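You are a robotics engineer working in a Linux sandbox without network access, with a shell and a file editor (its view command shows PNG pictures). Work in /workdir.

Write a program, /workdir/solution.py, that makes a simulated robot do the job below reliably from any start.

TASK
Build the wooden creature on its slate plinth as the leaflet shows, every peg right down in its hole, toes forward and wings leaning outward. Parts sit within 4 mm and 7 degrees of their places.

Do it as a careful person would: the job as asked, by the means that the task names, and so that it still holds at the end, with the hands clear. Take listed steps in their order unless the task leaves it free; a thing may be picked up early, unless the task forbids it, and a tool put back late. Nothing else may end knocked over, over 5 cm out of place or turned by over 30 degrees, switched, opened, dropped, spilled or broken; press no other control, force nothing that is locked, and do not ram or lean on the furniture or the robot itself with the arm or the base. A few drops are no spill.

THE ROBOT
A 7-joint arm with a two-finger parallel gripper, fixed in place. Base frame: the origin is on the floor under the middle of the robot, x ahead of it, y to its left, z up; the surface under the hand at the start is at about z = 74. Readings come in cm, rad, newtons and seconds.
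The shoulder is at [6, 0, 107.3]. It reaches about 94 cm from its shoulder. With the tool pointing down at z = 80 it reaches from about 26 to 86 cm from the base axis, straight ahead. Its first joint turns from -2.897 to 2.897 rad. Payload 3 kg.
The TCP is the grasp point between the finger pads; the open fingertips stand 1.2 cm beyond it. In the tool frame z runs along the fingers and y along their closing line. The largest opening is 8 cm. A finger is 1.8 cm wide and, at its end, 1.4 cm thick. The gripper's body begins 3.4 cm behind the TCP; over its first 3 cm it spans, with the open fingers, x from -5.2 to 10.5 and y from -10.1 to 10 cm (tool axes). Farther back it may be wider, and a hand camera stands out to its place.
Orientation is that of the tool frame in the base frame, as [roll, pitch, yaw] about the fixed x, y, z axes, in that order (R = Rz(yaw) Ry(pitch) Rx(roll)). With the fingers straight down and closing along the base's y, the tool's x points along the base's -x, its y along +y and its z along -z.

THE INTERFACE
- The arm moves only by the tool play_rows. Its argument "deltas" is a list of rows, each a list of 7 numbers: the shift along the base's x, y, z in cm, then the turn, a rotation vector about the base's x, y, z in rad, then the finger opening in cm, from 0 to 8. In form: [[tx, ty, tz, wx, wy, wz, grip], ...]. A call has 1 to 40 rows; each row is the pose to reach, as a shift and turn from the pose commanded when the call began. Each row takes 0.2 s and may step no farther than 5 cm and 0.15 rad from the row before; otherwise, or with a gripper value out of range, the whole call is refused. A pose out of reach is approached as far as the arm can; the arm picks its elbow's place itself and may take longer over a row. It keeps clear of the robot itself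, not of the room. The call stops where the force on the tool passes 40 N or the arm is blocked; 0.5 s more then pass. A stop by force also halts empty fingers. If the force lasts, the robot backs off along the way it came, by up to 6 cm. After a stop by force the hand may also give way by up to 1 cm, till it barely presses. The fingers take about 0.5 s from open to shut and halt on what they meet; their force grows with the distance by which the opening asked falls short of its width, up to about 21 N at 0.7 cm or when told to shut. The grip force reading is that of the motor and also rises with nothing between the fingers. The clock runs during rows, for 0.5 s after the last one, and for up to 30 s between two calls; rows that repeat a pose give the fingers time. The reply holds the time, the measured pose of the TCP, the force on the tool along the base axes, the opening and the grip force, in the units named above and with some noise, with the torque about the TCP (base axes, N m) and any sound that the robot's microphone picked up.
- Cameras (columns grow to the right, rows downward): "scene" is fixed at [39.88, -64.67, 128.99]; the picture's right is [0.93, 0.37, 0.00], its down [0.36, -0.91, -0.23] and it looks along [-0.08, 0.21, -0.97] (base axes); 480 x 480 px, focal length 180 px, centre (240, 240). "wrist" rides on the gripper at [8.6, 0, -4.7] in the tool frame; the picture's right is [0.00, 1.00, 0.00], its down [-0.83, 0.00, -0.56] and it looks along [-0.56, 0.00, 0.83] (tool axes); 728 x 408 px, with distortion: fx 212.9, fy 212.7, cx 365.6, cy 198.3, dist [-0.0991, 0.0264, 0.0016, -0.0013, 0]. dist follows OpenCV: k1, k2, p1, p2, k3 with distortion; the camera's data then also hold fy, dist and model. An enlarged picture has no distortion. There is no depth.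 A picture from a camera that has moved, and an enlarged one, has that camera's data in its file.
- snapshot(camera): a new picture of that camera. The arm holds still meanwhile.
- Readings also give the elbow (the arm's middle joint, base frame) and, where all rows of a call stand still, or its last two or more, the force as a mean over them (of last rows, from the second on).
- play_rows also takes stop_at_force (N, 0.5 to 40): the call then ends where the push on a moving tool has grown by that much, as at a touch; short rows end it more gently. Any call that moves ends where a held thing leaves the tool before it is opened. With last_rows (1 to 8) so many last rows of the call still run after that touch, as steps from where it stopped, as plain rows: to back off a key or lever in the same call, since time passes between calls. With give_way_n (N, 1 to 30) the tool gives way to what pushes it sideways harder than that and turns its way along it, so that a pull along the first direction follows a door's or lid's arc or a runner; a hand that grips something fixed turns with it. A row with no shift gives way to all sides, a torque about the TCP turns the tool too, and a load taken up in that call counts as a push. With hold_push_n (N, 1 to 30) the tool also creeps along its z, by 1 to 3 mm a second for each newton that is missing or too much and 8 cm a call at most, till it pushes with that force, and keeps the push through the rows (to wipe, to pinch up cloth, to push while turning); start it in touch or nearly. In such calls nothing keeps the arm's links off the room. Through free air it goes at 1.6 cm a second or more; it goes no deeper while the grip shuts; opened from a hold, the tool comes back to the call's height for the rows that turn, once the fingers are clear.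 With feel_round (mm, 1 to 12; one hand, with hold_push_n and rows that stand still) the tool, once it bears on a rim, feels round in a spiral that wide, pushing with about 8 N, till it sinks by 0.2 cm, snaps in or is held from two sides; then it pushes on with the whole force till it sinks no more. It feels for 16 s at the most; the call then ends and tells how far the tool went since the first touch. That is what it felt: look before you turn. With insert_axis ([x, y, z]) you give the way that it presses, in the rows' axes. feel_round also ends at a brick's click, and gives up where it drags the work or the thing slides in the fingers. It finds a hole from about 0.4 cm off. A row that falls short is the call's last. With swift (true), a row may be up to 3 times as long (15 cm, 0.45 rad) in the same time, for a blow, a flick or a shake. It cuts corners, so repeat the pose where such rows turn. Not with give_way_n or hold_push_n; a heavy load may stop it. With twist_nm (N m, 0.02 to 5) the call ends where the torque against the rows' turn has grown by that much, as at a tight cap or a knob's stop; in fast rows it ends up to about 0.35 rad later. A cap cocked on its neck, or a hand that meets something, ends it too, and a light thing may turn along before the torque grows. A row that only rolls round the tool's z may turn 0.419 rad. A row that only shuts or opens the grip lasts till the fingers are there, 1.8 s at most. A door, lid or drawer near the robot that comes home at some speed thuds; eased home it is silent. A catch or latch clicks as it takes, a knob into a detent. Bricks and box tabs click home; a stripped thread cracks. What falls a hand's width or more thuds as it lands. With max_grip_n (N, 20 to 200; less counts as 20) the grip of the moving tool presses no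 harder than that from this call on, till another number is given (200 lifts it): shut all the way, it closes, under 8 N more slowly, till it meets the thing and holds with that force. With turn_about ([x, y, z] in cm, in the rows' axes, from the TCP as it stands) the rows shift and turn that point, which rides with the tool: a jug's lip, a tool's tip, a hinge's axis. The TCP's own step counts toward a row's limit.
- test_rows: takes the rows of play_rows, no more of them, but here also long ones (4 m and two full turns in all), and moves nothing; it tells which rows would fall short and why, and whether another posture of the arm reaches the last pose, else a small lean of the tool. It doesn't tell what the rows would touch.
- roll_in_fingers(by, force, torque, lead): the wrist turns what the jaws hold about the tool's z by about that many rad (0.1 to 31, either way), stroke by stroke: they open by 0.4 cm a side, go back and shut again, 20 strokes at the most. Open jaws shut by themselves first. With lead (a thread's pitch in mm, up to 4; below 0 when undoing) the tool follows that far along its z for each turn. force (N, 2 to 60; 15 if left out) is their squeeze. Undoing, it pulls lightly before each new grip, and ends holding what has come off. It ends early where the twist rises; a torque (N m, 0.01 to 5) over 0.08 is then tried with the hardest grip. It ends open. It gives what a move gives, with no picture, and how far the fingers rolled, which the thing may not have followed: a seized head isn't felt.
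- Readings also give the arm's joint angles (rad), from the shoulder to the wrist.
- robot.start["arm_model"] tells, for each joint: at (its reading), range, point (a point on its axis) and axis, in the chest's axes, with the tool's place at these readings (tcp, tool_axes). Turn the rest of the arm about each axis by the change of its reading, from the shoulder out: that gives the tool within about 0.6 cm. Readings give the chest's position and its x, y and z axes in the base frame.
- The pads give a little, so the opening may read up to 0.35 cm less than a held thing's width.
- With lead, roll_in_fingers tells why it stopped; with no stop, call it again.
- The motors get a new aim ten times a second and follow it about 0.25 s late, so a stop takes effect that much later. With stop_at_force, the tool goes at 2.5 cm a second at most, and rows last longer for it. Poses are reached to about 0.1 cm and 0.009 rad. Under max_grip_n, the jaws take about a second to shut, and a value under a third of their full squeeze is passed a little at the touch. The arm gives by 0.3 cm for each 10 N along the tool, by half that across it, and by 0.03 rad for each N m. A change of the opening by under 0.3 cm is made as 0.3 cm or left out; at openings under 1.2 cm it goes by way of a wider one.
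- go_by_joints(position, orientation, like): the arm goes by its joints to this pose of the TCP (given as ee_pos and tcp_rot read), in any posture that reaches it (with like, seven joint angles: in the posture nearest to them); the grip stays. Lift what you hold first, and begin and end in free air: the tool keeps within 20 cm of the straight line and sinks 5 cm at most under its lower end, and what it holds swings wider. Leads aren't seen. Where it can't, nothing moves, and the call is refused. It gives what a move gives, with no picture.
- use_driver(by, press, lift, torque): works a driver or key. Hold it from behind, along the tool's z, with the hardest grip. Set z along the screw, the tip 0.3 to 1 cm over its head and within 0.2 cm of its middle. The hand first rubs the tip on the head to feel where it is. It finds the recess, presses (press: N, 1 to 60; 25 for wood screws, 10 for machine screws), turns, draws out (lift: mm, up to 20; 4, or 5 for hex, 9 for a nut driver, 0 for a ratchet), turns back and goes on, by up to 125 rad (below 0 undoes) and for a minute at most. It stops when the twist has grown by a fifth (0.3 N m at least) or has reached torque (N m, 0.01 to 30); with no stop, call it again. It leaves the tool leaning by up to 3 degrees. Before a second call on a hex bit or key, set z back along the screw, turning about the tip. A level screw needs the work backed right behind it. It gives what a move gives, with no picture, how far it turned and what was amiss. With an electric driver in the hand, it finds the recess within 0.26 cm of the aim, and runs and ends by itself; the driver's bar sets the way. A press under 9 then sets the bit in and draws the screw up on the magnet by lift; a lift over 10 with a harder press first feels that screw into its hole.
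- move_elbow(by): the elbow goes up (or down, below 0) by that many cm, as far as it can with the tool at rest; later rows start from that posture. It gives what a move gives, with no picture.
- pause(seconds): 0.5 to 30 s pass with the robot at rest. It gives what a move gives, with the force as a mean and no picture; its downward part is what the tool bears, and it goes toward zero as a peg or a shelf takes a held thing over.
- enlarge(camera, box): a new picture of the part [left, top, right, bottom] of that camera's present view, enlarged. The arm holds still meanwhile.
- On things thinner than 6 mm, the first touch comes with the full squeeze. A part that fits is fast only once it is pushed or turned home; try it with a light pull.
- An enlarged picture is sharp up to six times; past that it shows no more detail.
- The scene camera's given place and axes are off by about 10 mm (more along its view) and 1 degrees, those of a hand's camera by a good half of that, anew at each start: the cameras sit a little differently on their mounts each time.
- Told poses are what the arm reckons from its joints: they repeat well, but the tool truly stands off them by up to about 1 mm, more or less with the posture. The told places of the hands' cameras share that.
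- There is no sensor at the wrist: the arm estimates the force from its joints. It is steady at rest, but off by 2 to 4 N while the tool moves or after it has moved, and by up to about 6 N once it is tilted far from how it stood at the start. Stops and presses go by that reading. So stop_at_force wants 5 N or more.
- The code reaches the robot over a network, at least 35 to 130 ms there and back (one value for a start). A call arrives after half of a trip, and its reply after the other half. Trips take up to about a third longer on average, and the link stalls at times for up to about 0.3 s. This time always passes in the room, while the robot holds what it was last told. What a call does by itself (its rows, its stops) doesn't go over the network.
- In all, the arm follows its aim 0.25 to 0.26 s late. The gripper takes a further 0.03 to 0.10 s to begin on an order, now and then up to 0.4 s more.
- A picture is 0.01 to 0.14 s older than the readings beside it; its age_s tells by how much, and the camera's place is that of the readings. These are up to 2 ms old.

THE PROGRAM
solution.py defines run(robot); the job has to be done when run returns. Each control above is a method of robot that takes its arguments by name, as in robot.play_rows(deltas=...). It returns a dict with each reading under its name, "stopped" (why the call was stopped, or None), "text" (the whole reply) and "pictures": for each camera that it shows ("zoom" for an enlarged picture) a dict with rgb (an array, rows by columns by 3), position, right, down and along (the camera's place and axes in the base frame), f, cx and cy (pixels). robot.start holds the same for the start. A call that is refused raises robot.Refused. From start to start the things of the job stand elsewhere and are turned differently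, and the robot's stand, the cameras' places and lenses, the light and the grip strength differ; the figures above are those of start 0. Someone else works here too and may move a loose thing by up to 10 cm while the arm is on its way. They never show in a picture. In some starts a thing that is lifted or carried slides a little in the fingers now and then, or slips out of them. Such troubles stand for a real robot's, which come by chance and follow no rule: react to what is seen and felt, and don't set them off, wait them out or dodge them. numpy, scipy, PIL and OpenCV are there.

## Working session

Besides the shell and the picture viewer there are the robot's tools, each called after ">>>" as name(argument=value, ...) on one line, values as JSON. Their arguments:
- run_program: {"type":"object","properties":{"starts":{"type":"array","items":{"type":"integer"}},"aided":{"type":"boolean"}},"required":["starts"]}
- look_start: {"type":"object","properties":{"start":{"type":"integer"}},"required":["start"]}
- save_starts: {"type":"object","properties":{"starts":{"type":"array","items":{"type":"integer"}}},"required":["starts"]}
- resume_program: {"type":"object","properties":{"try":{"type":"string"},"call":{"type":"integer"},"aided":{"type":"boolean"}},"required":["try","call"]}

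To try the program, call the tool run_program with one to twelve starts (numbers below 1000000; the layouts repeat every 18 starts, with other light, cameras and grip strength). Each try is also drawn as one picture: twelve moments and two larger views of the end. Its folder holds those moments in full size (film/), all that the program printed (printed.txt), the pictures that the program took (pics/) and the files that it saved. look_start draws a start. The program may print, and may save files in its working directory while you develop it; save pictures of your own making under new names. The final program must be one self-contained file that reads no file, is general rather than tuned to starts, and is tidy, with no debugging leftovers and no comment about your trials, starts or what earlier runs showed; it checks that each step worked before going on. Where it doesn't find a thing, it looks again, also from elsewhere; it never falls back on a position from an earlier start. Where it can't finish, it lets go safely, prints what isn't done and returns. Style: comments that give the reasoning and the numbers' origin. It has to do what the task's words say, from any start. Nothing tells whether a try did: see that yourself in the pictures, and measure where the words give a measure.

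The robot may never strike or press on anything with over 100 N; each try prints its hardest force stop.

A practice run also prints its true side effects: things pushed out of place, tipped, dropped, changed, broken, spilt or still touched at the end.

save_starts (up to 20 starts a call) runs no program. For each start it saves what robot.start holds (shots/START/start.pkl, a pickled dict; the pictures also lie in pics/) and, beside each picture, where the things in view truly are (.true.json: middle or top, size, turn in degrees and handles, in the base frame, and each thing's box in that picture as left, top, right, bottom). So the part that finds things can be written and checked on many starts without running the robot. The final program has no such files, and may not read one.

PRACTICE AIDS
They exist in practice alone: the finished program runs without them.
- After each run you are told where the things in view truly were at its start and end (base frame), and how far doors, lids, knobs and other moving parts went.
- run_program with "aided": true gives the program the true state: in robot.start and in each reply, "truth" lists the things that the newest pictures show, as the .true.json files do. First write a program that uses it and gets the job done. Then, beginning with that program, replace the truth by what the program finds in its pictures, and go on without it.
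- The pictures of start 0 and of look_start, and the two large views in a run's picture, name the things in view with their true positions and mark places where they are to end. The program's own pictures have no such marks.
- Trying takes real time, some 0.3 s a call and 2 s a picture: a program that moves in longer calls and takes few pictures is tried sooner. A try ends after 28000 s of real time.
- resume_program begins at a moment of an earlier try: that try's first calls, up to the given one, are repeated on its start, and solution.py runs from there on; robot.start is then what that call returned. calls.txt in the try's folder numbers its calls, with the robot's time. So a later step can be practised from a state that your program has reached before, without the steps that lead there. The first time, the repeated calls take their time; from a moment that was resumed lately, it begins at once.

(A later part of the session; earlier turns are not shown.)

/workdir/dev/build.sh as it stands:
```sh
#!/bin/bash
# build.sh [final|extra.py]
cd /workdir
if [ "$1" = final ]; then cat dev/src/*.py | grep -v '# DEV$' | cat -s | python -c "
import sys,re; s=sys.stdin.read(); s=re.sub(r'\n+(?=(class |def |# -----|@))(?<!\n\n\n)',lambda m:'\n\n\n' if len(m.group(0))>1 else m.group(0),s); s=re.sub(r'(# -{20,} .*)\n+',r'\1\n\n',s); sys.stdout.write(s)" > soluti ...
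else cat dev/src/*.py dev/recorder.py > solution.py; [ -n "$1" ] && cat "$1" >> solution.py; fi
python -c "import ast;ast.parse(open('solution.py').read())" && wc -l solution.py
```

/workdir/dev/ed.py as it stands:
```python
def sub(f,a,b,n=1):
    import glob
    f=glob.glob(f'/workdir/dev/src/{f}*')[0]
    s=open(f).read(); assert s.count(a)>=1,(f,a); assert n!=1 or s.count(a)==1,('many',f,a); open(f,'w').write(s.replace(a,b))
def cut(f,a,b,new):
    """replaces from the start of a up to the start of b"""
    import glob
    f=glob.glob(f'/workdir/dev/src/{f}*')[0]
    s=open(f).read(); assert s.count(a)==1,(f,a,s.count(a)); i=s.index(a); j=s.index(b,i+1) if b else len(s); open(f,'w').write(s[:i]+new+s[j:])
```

```bash
cd /workdir/dev; cat src/30_vision.py
```

```text
# ---------------------------------------------------------------------------- pictures

def ramp(x, low, high):
    return np.clip((x - low) / (high - low), 0, 1)


def tint(rgb):
    """Redness, blueness and lightness of colours that are scaled so that the grey mat reads 100."""
    r, g, b = np.moveaxis(np.log(np.maximum(rgb, 0) + 10), -1, 0)
    return r - g, b - g, (r + g + b) / 3 - np.log(110)


def likeness(colour, rgb):
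    """From 0 to 1, how much pixels look like a paint. The ramps lie between the paints' measured tints."""
    red, blue, light = tint(rgb)
    if colour == "teal":
        return ramp(-red, 0.2, 0.45)
    if colour == "purple":
        return ramp(blue, 0.15, 0.35) * ramp(red, 0.03, 0.15)
    if colour == "yellow":
        return ramp(-blue, 0.6, 0.85) * ramp(-red, -0.42, -0.3)
    if colour == "orange":
        return ramp(red - blue, 0.95, 1.25) * ramp(red, 0.3, 0.42) * ramp(-blue - 0.7 * red, 0.0, 0.2)
    if colour == "red":
        return ramp(red, 0.65, 0.9)
    if colour in ("peg", "holder"):
        return ramp(red - blue, 0.15, 0.35) * ramp(-red, -0.9, -0.7) * ramp(-blue, 0.0, 0.1)
    if colour == "cream":
        return ramp(red - blue, 0.05, 0.14) * ramp(-red, -0.3, -0.2) * ramp(-blue, 0.0, 0.06)
    if colour == "grey":
        return ramp(-np.hypot(red, blue), -0.22, -0.1)
    return np.ones_like(light)


class View:
    """A picture as an ideal pinhole camera would have taken it, and that camera's pose."""

    def __init__(self, picture, mount=np.eye(4), grey=(130, 130, 130), blockers=()):
        self.f, self.centre = picture["f"], np.array([picture["cx"], picture["cy"]]) - 0.5
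        self.raw = picture["rgb"]
        if picture.get("dist") is not None:
            lens = np.array([[self.f, 0, self.centre[0]], [0, picture["fy"], self.centre[1]], [0, 0, 1]])
            ideal = lens.copy()
            ideal[1, 1] = self.f
            self.raw = cv2.undistort(self.raw, lens, np.asarray(picture["dist"], float), None, ideal)
        self.size = np.array(self.raw.shape[1::-1])
        axes = Rotation.from_matrix(np.c_[picture["right"], picture["down"], picture["along"]]).as_matrix()
        self.told = pose(picture["position"], axes)
        self.T = self.told @ mount
        self.blockers = list(blockers)      # the gripper, and what it holds
        self.balance(grey)

    def balance(self, grey):
        self.rgb = cv2.GaussianBlur(self.raw.astype(np.float32), (0, 0), 0.7) * (100 / np.float32(grey))
        self.masks = {}

    def project(self, points, T=None):
        """Pixels and depths."""
        T = self.T if T is None else T
        local = (points - T[:3, 3]) @ T[:3, :3]
        depth = np.maximum(local[..., 2], 0.5)
        return self.centre + self.f * local[..., :2] / depth[..., None], depth

    def on_level(self, pixels, z):
        ray = np.insert((np.asarray(pixels) - self.centre) / self.f, 2, 1, axis=-1) @ self.T[:3, :3].T
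        return self.T[:3, 3] + ray * ((z - self.T[2, 3]) / np.minimum(ray[..., 2:], -1e-3))

    def shows(self, pixels, border=2):
        return np.all((pixels > border) & (pixels < self.size - 1 - border), axis=-1)

    def sample(self, pixels, image=None):
        pixels = pixels.astype(np.float32)
        return cv2.remap(self.rgb if image is None else image, pixels[..., 0], pixels[..., 1],
                         cv2.INTER_LINEAR, borderMode=cv2.BORDER_REPLICATE)

    def mask(self, colour):
        if colour not in self.masks:
            like = likeness(colour, self.rgb)
            if colour == "cream":
                # Its hue is nearly the table's, only less red by about 0.05, and it holds more blue than what is around it.
                size, rgb = int(2.2 * self.f / (self.T[2, 3] - TABLE)) | 1, cv2.GaussianBlur(self.rgb, (0, 0), 1)
                red, wooden = tint(rgb)[0], like > 0.9
                if wooden.mean() > 0.2:
                    like *= ramp(max(np.median(red[wooden]), 0.13) - red, 0.005, 0.035)
                like *= ramp(cv2.morphologyEx(np.log(rgb[..., 2] + 10), cv2.MORPH_TOPHAT, np.ones((size, size))), 0.07, 0.17)
            self.masks[colour] = like.astype(np.float32)
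        return self.masks[colour]

    def paint(self, shape):
        return self.mask(shape.colour) + (self.mask("orange") if shape is TAIL else 0)

    def outlines(self, shape, T):
        """The outlines of the shape's colours in the picture, the far ones first."""
        seen = sorted(((*self.project(carry(T, corners)), colour) for corners, colour in shape.patches),
                      key=lambda patch: -patch[1].mean())
        return [(cv2.convexHull(pixels.astype(np.float32))[:, 0], colour) for pixels, _, colour in seen]

    def covered(self, things, margin=0, bare=True):
        """The pixels that these things take up; without bare, only those with the things' main paint."""
        image = np.zeros(self.raw.shape[:2], np.uint8)
        for thing in things:
            for outline, colour in self.outlines(thing.shape, thing.T):
                cv2.fillConvexPoly(image, np.round(outline).astype(np.int32), int(bare or colour not in ("peg", "pale")))
        return cv2.dilate(image, np.ones((2 * margin + 1,) * 2)) > 0


# ---------------------------------------------------------------------------- fitting models to edges

def in_the_way(view, shape, T, others):
    """Those of the other things that may hide a part of the shape."""
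    eye, middle = view.T[:3, 3], carry(T, shape.middle)
    sight = middle - eye
    return [other for other in [*view.blockers, *others] if np.linalg.norm(
        other.middle - eye - sight * np.clip((other.middle - eye) @ sight / (sight @ sight), 0, 1)
    ) < shape.radius + other.shape.radius]


def visible_edges(view, shape, T, others=()):
    """The edge samples that the view should show: their numbers, their places, and the way outward."""
    s = shape.samples
    eye = carry(inverse(T), view.T[:3, 3])
    sight = unit(eye - s["at"])
    f1, f2 = (s["n1"] * sight).sum(1), (s["n2"] * sight).sum(1)
    outline = s["kind"] == Shape.OUTLINE
    k = np.flatnonzero(np.where(outline, f1 * f2 < 0, f1 > 0.2) & (np.abs((s["along"] * sight).sum(1)) < 0.95))
    k = k[view.shows(view.project(carry(T, s["at"][k]))[0], 6)]
    k = k[~shape.hides(eye, s["at"][k])]
    n1, n2, kind = s["n1"][k], s["n2"][k], s["kind"][k, None]
    out = unit(np.cross(s["along"][k], sight[k]))
    out *= np.sign((out * np.where(kind == Shape.OUTLINE, n1 + n2, n2)).sum(1))[:, None]
    # A rounded edge stands back from the sharp one by its radius times this.
    back = ((n1 + n2) * out).sum(1) / np.maximum(1 + (n1 * n2).sum(1), 0.3) - 1
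    at = s["at"][k] - out * (s["rounding"][k] * np.maximum(back, 0))[:, None]
    clear = np.ones(len(k), bool)
    for other in in_the_way(view, shape, T, others):
        into = inverse(other.T)
        clear &= ~other.shape.hides(carry(into, view.T[:3, 3]), carry(into @ T, at + 0.3 * sight[k]), -0.03)
    return k[clear], at[clear], out[clear]


def in_sight(view, shape, T, others):
    """Whether the view should show enough of the shape's edges (4 cm of them) to judge by."""
    return len(visible_edges(view, shape, T, others)[0]) > 26


def match_edges(view, shape, T, reach, others=()):
    """Searches across each visible edge, up to reach cm either way, for its image.

    Gives the samples' numbers and own places, the pixels found, the search directions and weights.
    """
    k, at, out = visible_edges(view, shape, T, others)
    if len(k) == 0:
        return k, at, np.zeros((0, 2)), np.zeros((0, 2)), np.zeros(0)
    s = shape.samples
    u, depth = view.project(carry(T, at))
    along = unit(view.project(carry(T, at + 0.01 * s["along"][k]))[0] - u)
    normal = np.c_[along[:, 1], -along[:, 0]]
    normal *= np.sign((normal * (view.project(carry(T, at + 0.01 * out))[0] - u)).sum(1))[:, None]
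    span = max(reach * view.f / np.median(depth), 1.5)
    step = max(0.75, span / 16)
    half = int(np.ceil(span / step))
    offsets = np.arange(-half - 4, half + 5) * step
    line = u[:, None] + offsets[None, :, None] * normal[:, None]
    rgb = sum(view.sample(line + t * along[:, None]) for t in (-1.5, 0, 1.5)) / 3
    red, blue, light = tint(rgb)

    def jump(x, d):
        return x[:, 4 + d:x.shape[1] - 4 + d] - x[:, 4 - d:x.shape[1] - 4 - d]

    kind, colour = s["kind"][k, None], s["colour"][k]
    # Shadows change lightness alone, so along outlines a change of hue counts for more.
    strength = np.where(kind == Shape.RIM, np.maximum(-jump(light, 2), 0),
                        np.sqrt(jump(red, 2) ** 2 + jump(blue, 2) ** 2 + 0.3 * jump(light, 2) ** 2))
    like = np.ones(light.shape)
    for c in set(colour):
        like[colour == c] = likeness(c, rgb[colour == c])
    painted = (colour != "any")[:, None] & (kind != Shape.RIM)
    fits = np.where(painted, (0.1 + 0.9 * like[:, :-8]) * (1 - 0.65 * like[:, 8:]), 0.5)
    score = strength / (strength + 0.12) * fits
    best = (score * np.exp(-0.4 * (offsets[4:-4] / span) ** 2) * (1 + 0.1 * np.log(strength + 0.01))).argmax(1)
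    # Blur mixes the two sides' colours, so the edge lies at the centre of the change in plain RGB.
    rows = np.arange(len(k))[:, None]
    near = rgb[rows, best[:, None] + np.arange(9)]
    slope = np.maximum((np.diff(near, axis=1) * unit(near[:, 6] - near[:, 2])[:, None]).sum(2), 0) ** 2
    slope *= np.exp(-0.5 * ((np.arange(8) - 3.5) / 2.5) ** 2)
    found = offsets[best + 4] + step * (slope @ (np.arange(8) - 3.5)) / (slope.sum(1) + 1e-6)
    return k, at, u + found[:, None] * normal, normal, ramp(score[rows[:, 0], best], 0.05, 0.3)


def fit(shape, T, views, others=(), reaches=(0.5, 0.3, 0.15, 0.1), spread=(1, 1, 1, 0.3, 0.3, 0.3), prior=None,
        frame=None, floor=None):
    """Moves a model until its edges lie on those of the views; gives its pose and the share that agrees.

    spread says how far it may be from the prior pose: shifts of the frame's origin and turns about
    it, in the frame's axes (if left out, the model's middle with the base's axes). floor gives the
    height under points, for a thing that lies loose.
    """
    prior = T if prior is None else prior
    frame = pose(carry(prior, shape.middle)) if frame is None else frame
    axes, pivot = frame[:3, :3], carry(inverse(prior), frame[:3, 3])
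    stiffness = 1 / np.square(spread)
    agree = 0.0
    for reach in reaches:
        matches = [(v, *match_edges(v, shape, T, reach, others)[1:]) for v in views]
        if sum(len(m[1]) for m in matches) < 10:
            return T, 0.0
        for _ in range(5):
            rows, errors, weights, pixels = [], [], [], []
            for view, at, found, normal, weight in matches:
                X = carry(T, at)
                u, depth = view.project(X)
                g = np.c_[normal, -(normal * (u - view.centre)).sum(1) / view.f] @ view.T[:3, :3].T
                rows.append(np.c_[g @ axes, np.cross(X - carry(T, pivot), g) @ axes])
                errors.append((normal * (found - u)).sum(1) * depth / view.f)
                weights.append(weight)
                pixels.append(depth / view.f)
            J, e, w = np.vstack(rows), np.concatenate(errors), np.concatenate(weights)
            # Neighbouring samples share their errors, so each counts as good to 0.7 mm only.
            robust = w / (1 + (e / max(0.3 * reach, 0.03)) ** 2) ** 2 / 0.07 ** 2
            gone = np.r_[(carry(T, pivot) - frame[:3, 3]) @ axes, turn_vector(T[:3, :3] @ prior[:3, :3].T) @ axes]
            normal_matrix, pull = J.T @ (robust[:, None] * J) + np.diag(stiffness), J.T @ (robust * e) - stiffness * gone
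            if floor:
                X = carry(T, shape.corners)
                gaps = X[:, 2] - floor(X)
                low = gaps < gaps.min() + 0.05
                row = np.r_[axes[2], np.cross(X[low].mean(0) - carry(T, pivot), EZ) @ axes]
                weight = 300 / (1 + (max(gaps.min(), 0) / 0.3) ** 2) ** 2      # it may lie on something else
                normal_matrix, pull = normal_matrix + weight * np.outer(row, row), pull - weight * gaps.min() * row
            x = np.linalg.solve(normal_matrix, pull)
            T = shifted(turned_about(T, turn(axes @ x[3:]), carry(T, pivot)), axes @ x[:3])
        agree = float(np.mean((w > 0.3) & (np.abs(e) < 0.045 + 0.5 * np.concatenate(pixels))))
    return T, agree


def paint_share(shape, T, views, others):
    """How well the shape's paint fills its outline (three quarters count as all) and ends there."""
    within, around = [], []
    for view in views:
        depth = view.project(carry(T, shape.middle))[1]
        near = [other for other in in_the_way(view, shape, T, others) if other.shape.name != "holder"]
        hidden = view.covered([other for other in near if view.project(other.middle)[1] < depth])
        whole = [view.covered([Thing(shape, T), *near * beside], int(margin * view.f / depth) + 1)
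                 for beside, margin in ((0, 0.7), (1, 0.1))]
        within.append(view.paint(shape)[view.covered([Thing(shape, T)], bare=False) & ~hidden])
        around.append(view.paint(shape)[whole[0] & ~whole[1]])
    within, around = (np.concatenate([*shares, [0]]).mean() for shares in (within, around))
    return min(1, within / (0.55 if shape is HORN else 0.75)) * (1 - around)


def outside(a, b):
    """For points all over one thing, about how far they lie outside the other."""
    if np.linalg.norm(a.middle - b.middle) > a.shape.radius + b.shape.radius:
        return np.array([np.inf])
    points = carry(inverse(b.T) @ a.T, a.shape.skin(0.4))
    return np.min([(points @ planes[:, :3].T + planes[:, 3]).max(1) for planes in b.shape.planes], 0)


def overlap(a, b, margin=0.15):
    """Whether a good part of one thing lies inside the other, which is widened by the margin."""
    return max(np.mean(outside(a, b) < margin), np.mean(outside(b, a) < margin)) > 0.2


# ---------------------------------------------------------------------------- finding things

def best_match(features, templates, angles):
    """Slides turned templates over feature maps of the same scale; gives score, row, column and angle.

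    Each template is a function of the template's own x and y in cells; its weights add up to zero.
    """
    best = (-np.inf, 0, 0, 0)
    for angle in angles:
        score = sum(cv2.filter2D(feature.astype(np.float32), -1, template(angle).astype(np.float32))
                    for feature, template in zip(features, templates))
        best = max(best, (score.max(), *np.unravel_index(score.argmax(), score.shape), angle))
    return best


def contrast(inside, around, cell, half):
    """A template that takes the mean over some rectangles less the mean over the rest of others."""
    grid = np.stack(np.meshgrid(*[np.arange(-round(half / cell), round(half / cell) + 1) * cell] * 2, indexing="ij"), -1)

    def template(angle):
        x, y = np.moveaxis(grid @ turn(angle * EZ)[:2, :2], -1, 0)
        first, second = (np.any([(x > a) & (x < b) & (y > c) & (y < d) for a, b, c, d in boxes], 0)
                         for boxes in (inside, around))
        return first / first.sum() - (second & ~first) / (second & ~first).sum()
    return template


def from_above(view, T, cell, half):
    """The picture laid onto the level square around T; gives its tints and the cells' places."""
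    steps = np.arange(-half, half + cell / 2, cell)
    places = carry(T, np.stack(np.broadcast_arrays(steps[:, None], steps, 0.0), -1))
    pixels, depth = view.project(places)
    seen = view.shows(pixels) & (depth > 1)
    return [np.where(seen, t, np.median(t[seen]) if seen.any() else 0) for t in tint(view.sample(pixels))], places


def find_board(view):
    """The mat is less warm in hue than the table around it and has teal things on it; the plinth is darker."""
    (red, blue, light), places = from_above(view, pose((40, 0, MAT)), 1.0, 90)
    mat, plinth = (*BOARD_X, *BOARD_Y), (-8.5, 8.5, -4.8, 4.8)
    middling = ramp(blue - red - np.median(blue - red), 0.08, 0.25) * ramp(np.median(light) - light, -0.7, -0.4)
    dark = np.minimum(cv2.medianBlur(light.astype(np.float32), 5) - cv2.blur(light, (25, 25)), 0).clip(-0.3)
    score, i, j, angle = best_match((middling + 4 * ramp(-red, 0.25, 0.45), -dark),
                                    (contrast([mat], [(-43, 43, -25, 13)], 1.0, 50),
                                     contrast([plinth], [(-12, 12, -9, 7.5)], 1.0, 50)), np.radians(np.arange(0, 360, 3)))
    return pose(places[i, j], turn(angle * EZ)), score


def find_plinth(view, near, within):
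    """Looks for the four dark holes, up to some cm from where they are expected."""
    (_, _, light), places = from_above(view, near, 0.15, within + 6)
    holes = [(x - l / 2, x + l / 2, y - 0.54, y + 0.54) for x, l in ((4, 1.08), (-3.4, 1.68)) for y in (-1.5, 1.5)]
    dark = np.minimum(cv2.morphologyEx(light, cv2.MORPH_BLACKHAT, np.ones((15, 15))), 0.5)
    score, i, j, angle = best_match([dark], [contrast(holes, [(-6, 6.5, -3.3, 3.3)], 0.15, 7.5)], np.arange(-7, 8) * 0.035)
    return pose(places[i, j], near[:3, :3] @ turn(angle * EZ)), score


def crossings(view, point):
    """For each pixel, the way in which the colour changes, at twice its angle; of length 1 on a clear edge."""
    tints = cv2.GaussianBlur(np.dstack(tint(view.rgb)), (0, 0), 0.15 * view.f / view.project(point)[1])
    dy, dx = np.gradient(tints, axis=(0, 1))
    return np.dstack([(dx * dx - dy * dy).sum(2), 2 * (dx * dy).sum(2)]) / ((dx * dx + dy * dy).sum(2)[..., None] + 0.01 ** 2)


def find_slid(things, views, others, within):
    """Finds things that may have slid together on their level, up to so far; gives their change of pose.

    Each shift and turn is rated by how much the pictures change across the things' edges, rather than along them.
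    """
    shape, T = joined(things, 0.3), things[0].T
    middle, steps = carry(T, shape.middle), np.arange(-within, within + 0.1, 0.3)
    shifts, turns = np.array([(x, y, 0) for x in steps for y in steps]), np.arange(-12, 13) * 0.35 / shape.radius
    scores = np.zeros((len(turns), len(shifts)))
    for view in views:
        k, at, _ = (values[::3] for values in visible_edges(view, shape, T, others))
        change = crossings(view, middle)
        for row, angle in zip(scores, turns) if len(k) else ():
            turned = turned_about(T, turn(angle * EZ), middle)
            points = carry(turned, at)
            x, y = unit(view.project(points + shape.samples["along"][k] @ turned[:3, :3].T)[0] - view.project(points)[0]).T
            pixels = view.project(np.float32(points + shifts[:, None]))[0]
            row += ((view.sample(pixels, change) * np.c_[y * y - x * x, -2 * x * y]).sum(2) * view.shows(pixels)).sum(1)
    scores = scores.reshape(len(turns), len(steps), len(steps))
    peaks = np.argsort(-scores * (scores == grey_dilation(scores, 5)), None)[:4]
    starts = [T] + [shifted(turned_about(T, turn(turns[k // len(shifts)] * EZ), middle), shifts[k % len(shifts)]) for k in peaks]
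    fits = [fit(shape, start, views, others, (0.4, 0.25, 0.15), (1, 1, 0.01, 0.001, 0.001, 0.1)) for start in starts]
    log("  slid", [(round(a, 2), show(F, T)[0][:2], show(F, T)[1][2]) for F, a in fits])  # DEV
    found, agree = max(fits, key=lambda f: f[1])
    return (found if agree > fits[0][1] + 0.1 else fits[0][0]) @ inverse(T)


def calibrate(views, plinth, mount):
    """The camera's true mount and the plinth's pose that together explain all views of the plinth.

    With each view comes the plinth's pose as fitted to it alone, in the camera's frame.
    """
    matches = [match_edges(view, PLINTH, view.T @ T, 0.1)[1:] for view, T in views]

    def unpack(x):
        return pose(x[:3], turn(x[3:6])), pose(x[6:9], turn(x[9] * EZ))

    def misfit(x, scale):
        mount, plinth = unpack(x)
        errors = []
        for (view, _), (at, found, normal, weight) in zip(views, matches):
            pixels, depth = view.project(carry(plinth, at), view.told @ mount)
            errors.append(((found - pixels) * normal).sum(1) * depth / view.f * weight)
        errors = np.concatenate(errors) / scale
        errors = scale * np.sign(errors) * np.sqrt(np.log1p(errors ** 2))       # stray matches count little
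        # Weak priors: the mount is off by about 6 mm and 0.6 degrees, and the plinth stands on the mat.
        return np.r_[errors, 0.1 * x[:3], 6 * x[3:6], 3 * (x[8] - MAT - PLINTH_HEIGHT)]

    x = np.r_[mount[:3, 3], turn_vector(mount[:3, :3]), plinth[:3, 3], heading(plinth)]
    for scale in (1.0, 0.25, 0.06):
        x = least_squares(misfit, x, args=[scale]).x
    return unpack(x)


def cut_out(view, images, spot, density, half):
    """The square of half cm to all sides of a spot, at so many pixels to the cm; also the scale and shift that lead there."""
    centre, depth = view.project(spot)
    scale, half = density * depth / view.f, int(density * half)
    crop = np.c_[scale * np.eye(2), half - scale * centre]
    return [cv2.warpAffine(cv2.blur(np.float32(image), (max(1, round(1 / scale)),) * 2), crop, (2 * half + 1,) * 2)
            for image in images], scale, crop[:, 2]


def silhouette(view, shape, T, scale):
    """A small drawing of the shape, with 1 for pegs, 2 for its main paint and 3 for cream, and where its corner lies."""
    outlines = [(outline * scale, colour) for outline, colour in view.outlines(shape, T)]
    corners = np.vstack([outline for outline, _ in outlines])
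    corner, size = corners.min(0) - 4, np.ceil(np.ptp(corners, axis=0)).astype(int) + 9
    image = np.zeros(size[::-1], np.uint8)
    for outline, colour in outlines:
        cv2.fillConvexPoly(image, np.round(16 * (outline - corner)).astype(np.int32), {"peg": 1, "pale": 3}.get(colour, 2), shift=4)
    return image, corner


def lying_guesses(view, shape, spot, floor):
    """For each way the shape may lie near the spot, the poses whose outline matches the paint best, with scores."""
    (paint, peg), scale, shift = cut_out(view, (view.paint(shape), view.mask("peg")), spot, 6, 1.5 * shape.radius + 2)
    guesses = []
    for down in shape.rests:
        lying = turn_onto(down, -EZ)
        best = []
        for yaw in np.arange(24) * np.pi / 12:
            R = turn(yaw * EZ) @ lying
            T = pose(spot - R @ shape.middle, R)
            T[2, 3] += floor - carry(T, shape.corners)[:, 2].min()
            image, corner = silhouette(view, shape, T, scale)
            inside, pegs = image == 2, image == 1
            if max(image.shape) >= len(paint) or inside.sum() < 20:
                continue
            ring = (cv2.dilate(image, np.ones((7, 7))) > 0) & ~inside
            score = cv2.matchTemplate(paint, np.float32(inside / inside.sum() - ring / ring.sum()), cv2.TM_CCORR)
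            if pegs.sum() > 10:
                score += 0.15 * (cv2.matchTemplate(peg, np.float32(pegs / pegs.sum()), cv2.TM_CCORR) - 0.7)
            _, top, _, place = cv2.minMaxLoc(score)
            middle = carry(T, shape.middle)
            moved = view.project(middle)[0] + (np.array(place) - shift - corner) / scale
            best.append((top, shifted(T, view.on_level(moved, middle[2]) - middle)))
        peaks = [g for g, before, after in zip(best, best[-1:] + best, best[1:] + best[:1])
                 if g[0] >= max(before[0], after[0])]
        guesses += sorted(peaks, key=lambda g: -g[0])[:3]
    return guesses


def clues(view, shape, spot, known):
    """For each pixel, what speaks for the shape's paint there, for a peg, and for an outline; known things don't count."""
    paint, hidden = view.paint(shape), view.covered([*known, *view.blockers])
    same, warm, edges = np.zeros((3, *paint.shape), np.uint8)
    for thing in known:
        for outline, colour in view.outlines(thing.shape, thing.T):
            cv2.polylines(edges, [np.int32(outline.round())], True, 1, 7)
            for image in [same] * (colour == shape.colour) + [warm] * (colour not in ("teal", "purple", "any")):
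                cv2.fillConvexPoly(image, np.int32(outline.round()), 1)
    peg, against = view.mask("peg"), 1 - 0.75 * hidden      # where a known thing may be in front, the wrong colour says little
    return np.dstack([paint * (1 - 0.9 * same) - (1 - paint) * against, peg * hidden * (1 - warm) - (1 - peg) * against,
                      6 * crossings(view, spot) * (1 - edges[..., None])])      # an outline has far fewer pixels than a face


def tumbled_guesses(views, shape, spot, within, known, heights):
    """For a part that may have come to rest at any attitude and height near the spot, the poses that suit all views best.

    The scores are shares of the best one.
    """
    images, skin = [clues(view, shape, spot, known) for view in views], thinned(shape.skin(0.4), shape.radius / 3) - shape.middle
    for count in (300, 2000):       # 2000 attitudes leave gaps of about 10 degrees; the first round only narrows the place down
        places = spot + np.moveaxis(np.mgrid[-8:9, -8:9, -8:9], 0, -1).reshape(-1, 17, 3) * within / 8
        squares = [(view, view.project(places)[0] - view.project(spot)[0], *cut_out(view, [image], spot, 4, 1.5 * (within + shape.radius)))
                   for view, image in zip(views, images)]
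        guesses = []
        for R in Rotation.random(count, 0).as_matrix():
            scores, points = 0, skin @ R.T
            for view, moved, (square,), scale, shift in squares:
                image, corner = silhouette(view, shape, pose(spot - R @ shape.middle, R), scale)
                dy, dx = np.gradient(np.float32(image > 0))
                template = np.float32(np.dstack([image == 2, image % 2, dx * dx - dy * dy, 2 * dx * dy]))
                matches = cv2.matchTemplate(square, template[:len(square), :len(square)], cv2.TM_CCORR)
                scores += view.sample(corner + shift + scale * moved, matches)
            gaps, loose = (places[..., 2:] + points[:, 2] - heights.top(places[:, :1] + points, layer)[:, None] for layer in (0, 3))
            scores *= np.maximum(1 - 2 * np.mean(gaps < -0.7, 2), 0) * (loose.min(2) < 1)
            guesses.append((scores.max(), pose(places.reshape(-1, 3)[scores.argmax()] - R @ shape.middle, R)))
        guesses.sort(key=lambda guess: -guess[0])
        spot, within = carry(guesses[0][1], shape.middle), 2.5
    return [(score / max(guesses[0][0], 1), T) for score, T in guesses[:32]]
```

```bash
cd /workdir/dev; cat > e.py <<'EOF'
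from ed import *
sub('10','import sys\n','import sys  # DEV\n')
EOF
PYTHONPATH=. python e.py; cd ..; dev/build.sh final; cat > dev/lint.py <<'EOF'
import ast,re,builtins,collections,symtable
s=open('/workdir/solution.py').read(); t=ast.parse(s)
words=collections.Counter()
for n in ast.walk(t):
    if isinstance(n,ast.Name) and isinstance(n.ctx,ast.Load): words[n.id]+=1
    if isinstance(n,ast.Attribute) and isinstance(n.ctx,ast.Load): words[n.attr]+=1
for n in ast.walk(t):
    if isinstance(n,(ast.FunctionDef,ast.ClassDef)) and not words[n.name] and not n.name.startswith('__'): print('unused def',n.name)
    if isinstance(n,ast.Attribute) and isinstance(n.ctx,ast.Store) and not words[n.attr]: print('unused attr',n.attr,n.lineno)
    if isinstance(n,(ast.Import,ast.ImportFrom)):
        for a in n.names:
            if not words[(a.asname or a.name)]: print('unused import',a.name)
    if isinstance(n,ast.FunctionDef):
        loads={m.id for m in ast.walk(n) if isinstance(m,ast.Name) and isinstance(m.ctx,ast.Load)}|{m.target.id for m in ast.walk(n) if isinstance(m,ast.AugAssign) and isinstance(m.target,ast.Name)}
        for m in ast.walk(n):
            if isinstance(m,ast.Name) and isinstance(m.ctx,ast.Store) and m.id not in loads and m.id!='_': print('unused local',n.name,m.id,m.lineno)
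        for a in n.args.args:
            if a.arg not in loads and a.arg!='self': print('unused arg',n.name,a.arg)
for n in t.body:
    if isinstance(n,ast.Assign):
        for m in ast.walk(n):
            if isinstance(m,ast.Name) and isinstance(m.ctx,ast.Store) and not words[m.id]: print('unused global',m.id)
top=symtable.symtable(s,'s','exec'); defined={x.get_name() for x in top.get_symbols() if x.is_assigned() or x.is_imported() or x.is_namespace()}|set(dir(builtins))
def walk(tb):
    for x in tb.get_symbols():
        if x.is_global() and x.is_referenced() and x.get_name() not in defined: print('undefined',tb.get_name(),x.get_name())
    for c in tb.get_children(): walk(c)
walk(top)
L=[len(l) for l in s.splitlines()]; print('lines',len(L),'>120',sum(l>120 for l in L),'>130',sum(l>130 for l in L),'>140',sum(l>140 for l in L),max(L))
EOF
python dev/lint.py; grep -n -i "dev\|log(\|trial\|start [0-9]\|earlier\|open(" solution.py | head -20; awk 'length>130{print NR": "length}' solution.py | wc -l
```

```text
2546 solution.py
unused local pad_places x 1117
unused def run
undefined top self
undefined top points
undefined top layer
undefined top cells
lines 2546 >120 82 >130 18 >140 2 147
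460:    r, g, b = np.moveaxis(np.log(np.maximum(rgb, 0) + 10), -1, 0)
461:    return r - g, b - g, (r + g + b) / 3 - np.log(110)
536:                like *= ramp(cv2.morphologyEx(np.log(rgb[..., 2] + 10), cv2.MORPH_TOPHAT, np.ones((size, size))), 0.07, 0.17)
631:    best = (score * np.exp(-0.4 * (offsets[4:-4] / span) ** 2) * (1 + 0.1 * np.log(strength + 0.01))).argmax(1)
18
```

```bash
cd /workdir/dev/src; awk 'length>120 && !/# DEV$/{print substr(FILENAME,1,2)":"FNR":"$0}' *.py
```

```text
10:265:        whole.edges += [(*carry(T, [a, b]), T[:3, :3] @ n1, T[:3, :3] @ n2, *rest) for a, b, n1, n2, *rest in thing.shape.edges]
20:33:                    (-0.2, 4.2, normal, 0), (-1.0, 5.6, normal, 0), (0, 0.9, EX, 0.4), (-1.1, 3.9, raised(7), 0.4))], 1.8)
20:106:RED_CREST = crest("red crest", "red", [(-0.98, 0), (0.98, 0), (0.8, 1.33), (0.04, 2.48), (-0.86, 3.18), (-1.17, 1.38)], 1.4)
30:82:                # Its hue is nearly the table's, only less red by about 0.05, and it holds more blue than what is around it.
30:87:                like *= ramp(cv2.morphologyEx(np.log(rgb[..., 2] + 10), cv2.MORPH_TOPHAT, np.ones((size, size))), 0.07, 0.17)
30:105:                cv2.fillConvexPoly(image, np.round(outline).astype(np.int32), int(bare or colour not in ("peg", "pale")))
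30:223:            normal_matrix, pull = J.T @ (robust[:, None] * J) + np.diag(stiffness), J.T @ (robust * e) - stiffness * gone
30:282:    grid = np.stack(np.meshgrid(*[np.arange(-round(half / cell), round(half / cell) + 1) * cell] * 2, indexing="ij"), -1)
30:309:                                     contrast([plinth], [(-12, 12, -9, 7.5)], 1.0, 50)), np.radians(np.arange(0, 360, 3)))
30:318:    score, i, j, angle = best_match([dark], [contrast(holes, [(-6, 6.5, -3.3, 3.3)], 0.15, 7.5)], np.arange(-7, 8) * 0.035)
30:326:    return np.dstack([(dx * dx - dy * dy).sum(2), 2 * (dx * dy).sum(2)]) / ((dx * dx + dy * dy).sum(2)[..., None] + 0.01 ** 2)
30:344:            x, y = unit(view.project(points + shape.samples["along"][k] @ turned[:3, :3].T)[0] - view.project(points)[0]).T
30:349:    starts = [T] + [shifted(turned_about(T, turn(turns[k // len(shifts)] * EZ), middle), shifts[k % len(shifts)]) for k in peaks]
30:384:    """The square of half cm to all sides of a spot, at so many pixels to the cm; also the scale and shift that lead there."""
30:393:    """A small drawing of the shape, with 1 for pegs, 2 for its main paint and 3 for cream, and where its corner lies."""
30:399:        cv2.fillConvexPoly(image, np.round(16 * (outline - corner)).astype(np.int32), {"peg": 1, "pale": 3}.get(colour, 2), shift=4)
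30:433:    """For each pixel, what speaks for the shape's paint there, for a peg, and for an outline; known things don't count."""
30:441:    peg, against = view.mask("peg"), 1 - 0.75 * hidden      # where a known thing may be in front, the wrong colour says little
30:443:                      6 * crossings(view, spot) * (1 - edges[..., None])])      # an outline has far fewer pixels than a face
30:447:    """For a part that may have come to rest at any attitude and height near the spot, the poses that suit all views best.
30:451:    images, skin = [clues(view, shape, spot, known) for view in views], thinned(shape.skin(0.4), shape.radius / 3) - shape.middle
30:452:    for count in (300, 2000):       # 2000 attitudes leave gaps of about 10 degrees; the first round only narrows the place down
30:454:        squares = [(view, view.project(places)[0] - view.project(spot)[0], *cut_out(view, [image], spot, 4, 1.5 * (within + shape.radius)))
30:465:            gaps, loose = (places[..., 2:] + points[:, 2] - heights.top(places[:, :1] + points, layer)[:, None] for layer in (0, 3))
40:45:        i, j = (np.clip((local[..., k] - float(self.LOW[k])) / self.CELL, 0, int(self.SIZE[k]) - 1).astype(np.int32) for k in (0, 1))
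40:115:        self.tool = pose(axes @ model["tcp"] + chest, Rotation.from_matrix(axes @ np.array(model["tool_axes"]).T).as_matrix())
40:179:    """How far above its place a part in a rough grasp may have to be let go. A crest drops the rest of the way into a hole."""
40:258:                                       anchor=(5, 9), borderType=cv2.BORDER_CONSTANT) for v in (1, skin[:, 0], skin[:, 2]))
40:264:        shallow = shallow | np.array([touch - cv2.dilate(relief, pad[2:-2, :-short], anchor=(5, 7)) > 0.2 for short in (4, 5, 7)])
40:276:    """For each attitude of the hand, its holding places on a part that lies with this way down; all in the part's frame."""
40:278:    for yaw, roll, pitch in itertools.product(np.arange(24) * np.pi / 24, np.arange(-3, 4) * 0.17, np.arange(-4, 5) * 0.2):
40:313:    """A finger that does not slip pushes a part at this point; gives the way gone and the pose, every 0.5 cm for up to 5 cm.
40:329:        T, point = next((step for step in steps if sunk(step) <= sunk(thing.T)), None), point + 0.5 * way   # held back, it turns less
40:368:            _, first, same = np.unique(np.c_[spin, grasps.ways[grasp], band], axis=0, return_index=True, return_inverse=True)
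40:388:        self.risk = grasps.costs[k] + here.costs[k] if np.isfinite(self.cost) else np.inf       # that of the taking alone
50:108:        hanging = np.vstack([HAND.corners, FINGER.corners] + [carry(load.T, load.shape.corners) for load in [self.load] if load])
50:132:                    options.append(((strains.max() + strains[-1]) / 2 + effort + 0.2 * ways[1].angle, ways, q is raised))
50:176:            ways = (EZ, -T[:3, 2], inward, inward + EZ, aside, -aside, 0 * EZ) if room else [EZ if self.load else -T[:3, 2]]
50:181:            parent, poses = map(np.array, zip(*[(k, step) for k, path in enumerate(paths) for step in steps(path[-1], rooms[k])]))
50:184:            left = (np.maximum(110 - poses[:, 2, 3], 0) + 10 * np.maximum(np.arccos(np.clip(-poses[:, 2, 2], -1, 1)) - 0.6, 0)
50:190:                if there[k] and costs[k] < np.inf and rooms[k] >= min(before[k], 0.5) and place not in seen and len(kept) < 10:
50:242:            if not (self.go_by_joints(posture, way[0]) or all(map(self.go_by_joints, upright)) and self.go_by_joints(posture, way[0])):
60:63:        return self.heights().plus([Thing(Shape("parts", "any").box((-50, 50), (-30, 40), (0, 10.5)).done(10.0), self.board)])
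60:95:                                          (1.5, 0.5, 0, 0.3), (-1.5, 0.4, -1.5, 0), (-1.5, -0.25, -1.5, 0.7), (0, 0, 0, 0.4)):
60:110:        """Notes that a holder or a piece of the creature has moved; the creature does so as a whole, with its plinth."""
60:119:        for things, others, within in ((self.creature(), [], 10), ([Thing(BOARD, self.board), *self.holders], self.creature(), 6)):
60:123:            if np.linalg.norm(carry(change, corners) - corners, axis=1).max() > 0.4:       # less may be the error of far views
60:127:            self.displace(self.plinth, find_slid(self.creature(), self.close_views(self.creature_middle(), 11), [], 0.6))
60:136:            views.append(self.camera.look(target, sight, 28, 15, heights, turns) or self.camera.look(target, sight, 28, 15, heights))
60:205:            T, agree = fit(guess.shape, guess.T, views, others, reaches, (0.2, 0.2, 0.07, 0.02, 0.02, 0.04), frame=guess.T)
60:211:            gap = min([(skin[:, 2] - self.furniture.top(skin)).min(), *(outside(thing, other).min() for other in others)])
60:239:        """Adds the lacking parts of a colour that the views show clearly; gives the two likeliest of the other spots."""
60:251:            if score > 0.5 and thing.shape in self.lacking(self.parts) and not any(overlap(thing, other) for other in self.parts):
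60:258:            if all(np.linalg.norm((spot - place)[:2]) > radius for place, radius in known + [(other, 5) for other in doubtful]):
70:66:        """The part with its centre of mass so high over a spot, turned each of the eight ways that there is room for."""
70:91:        """The cheapest move by a rough grasp to one of the stops with these onward costs, if it beats the best so far."""
70:93:            rest = onward[stop] + bool(stop.into) * (here.grasps.costs + 0.3)       # its flaws tell again when a peg is set in
70:119:        if lying and not any(np.isfinite(onward[stop]) for stop in lying):      # only rough grasps lead on from the table
70:120:            grasps, upright = rough_grasps(Thing(shape, lying[0].T), heights), {stop: onward[stop] for stop in stops if stop.into}
70:122:                first[stop] = self.rough_move(shape, self.start(Thing(shape, stop.T), heights, grasps), upright, heights, none).cost
70:129:                       and np.linalg.norm(other.middle - thing.middle) < 20), key=lambda o: np.linalg.norm(o.middle - thing.middle))
70:131:            return self.ease(thing, shop.furniture.plus([t for t in (shop.plinth, *shop.parts) if t not in (thing, *some)]))
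70:149:                np.arange(8) * np.pi / 4, (0, 0.3, -0.3, 0.55, -0.55), np.unique(shop.floor(skin)), ((0, 0), (8, 4.7), (8, -4.7))):
70:154:                stands += [(tools[k], opening, tips[k]) for k in np.flatnonzero(heights.gripper_room(tools, opening) > 0.1)]
70:182:                        few = np.unique(ends[:, :3, 0].round(2), axis=0, return_index=True)[1]      # one of each attitude
70:183:                        costs = np.maximum(*(self.kinematics.reach(poses, around)[1] for poses in (tools[some[few]], ends[few]))) / 2
70:194:        strokes = sorted((stroke for stroke in self.strokes(thing, around) if np.isfinite(stroke.cost)), key=lambda s: s.cost)
70:195:        strokes = [stroke._replace(ease=min(self.ease(Thing(thing.shape, stroke.T), around), 10)) for stroke in strokes[:40]]
80:92:        view = self.camera.shoot(carry(prior, self.shape.middle) if centre is None else centre, max(self.shape.radius + 1, field))
80:107:            starts = [shifted(turned_about(prior, turn(angle * closing), arm.T[:3, 3]), x * aside + z * down) for x, z, angle in (
80:110:                starts += [turned_about(prior, turn(angle * axis), arm.T[:3, 3]) for angle in (0.5, -0.5, 0.25, -0.25) for axis in arm.T[:3, :3].T]
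80:134:        T, agree = fit(bearer.shape, bearer.T, [view], others, (0.25, 0.15, 0.1), (0.1, 0.1, 0.07, 0.005, 0.005, 0.01), frame=self.move.goal)
80:137:            found, more = max((fit(bearer.shape, shifted(bearer.T, 0.6 * level(azimuth)), [view], others, (0.5, 0.25, 0.15, 0.1),
90:22:        bearer = next(thing for thing in self.shop.things() if thing.shape is bearer and (thing.seat or bearer is PLINTH))
90:28:        shapes = [shape for shape in WINGS if shape in shop.lacking(shop.creature()[1:])] if thing.shape in WINGS else [thing.shape]
90:32:                                   [Thing(thing.shape, thing.T @ pose(R=turn(k * np.pi / 6 * EZ)), thing.into) for k in spins])
90:49:                                  (0.3, 0.3, 0.6, 0.1, 0.1, 0.1), frame=start) for start in (goal, thing.T)), key=lambda f: f[1])
90:120:        """Moves a part to where it can be taken when its turn comes. If it only makes room for another, it leaves the holders free."""
90:157:        """Looks the creature over from the top down. A part that bears nothing and no longer sits right is to be redone."""
90:164:                T, agree = fit(thing.shape, thing.T, views, shop.things(without=thing), (0.25, 0.15), (0.2, 0.2, 0.2, 0.03, 0.03, 0.03))
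90:196:                    if not thing or thing.shape not in shop.lacking(shop.parts):       # unfound, it might hide a built part
90:212:            except (Trouble, self.arm.robot.Refused, ValueError, cv2.error) as trouble:      # the last two: a picture or fit was useless
```

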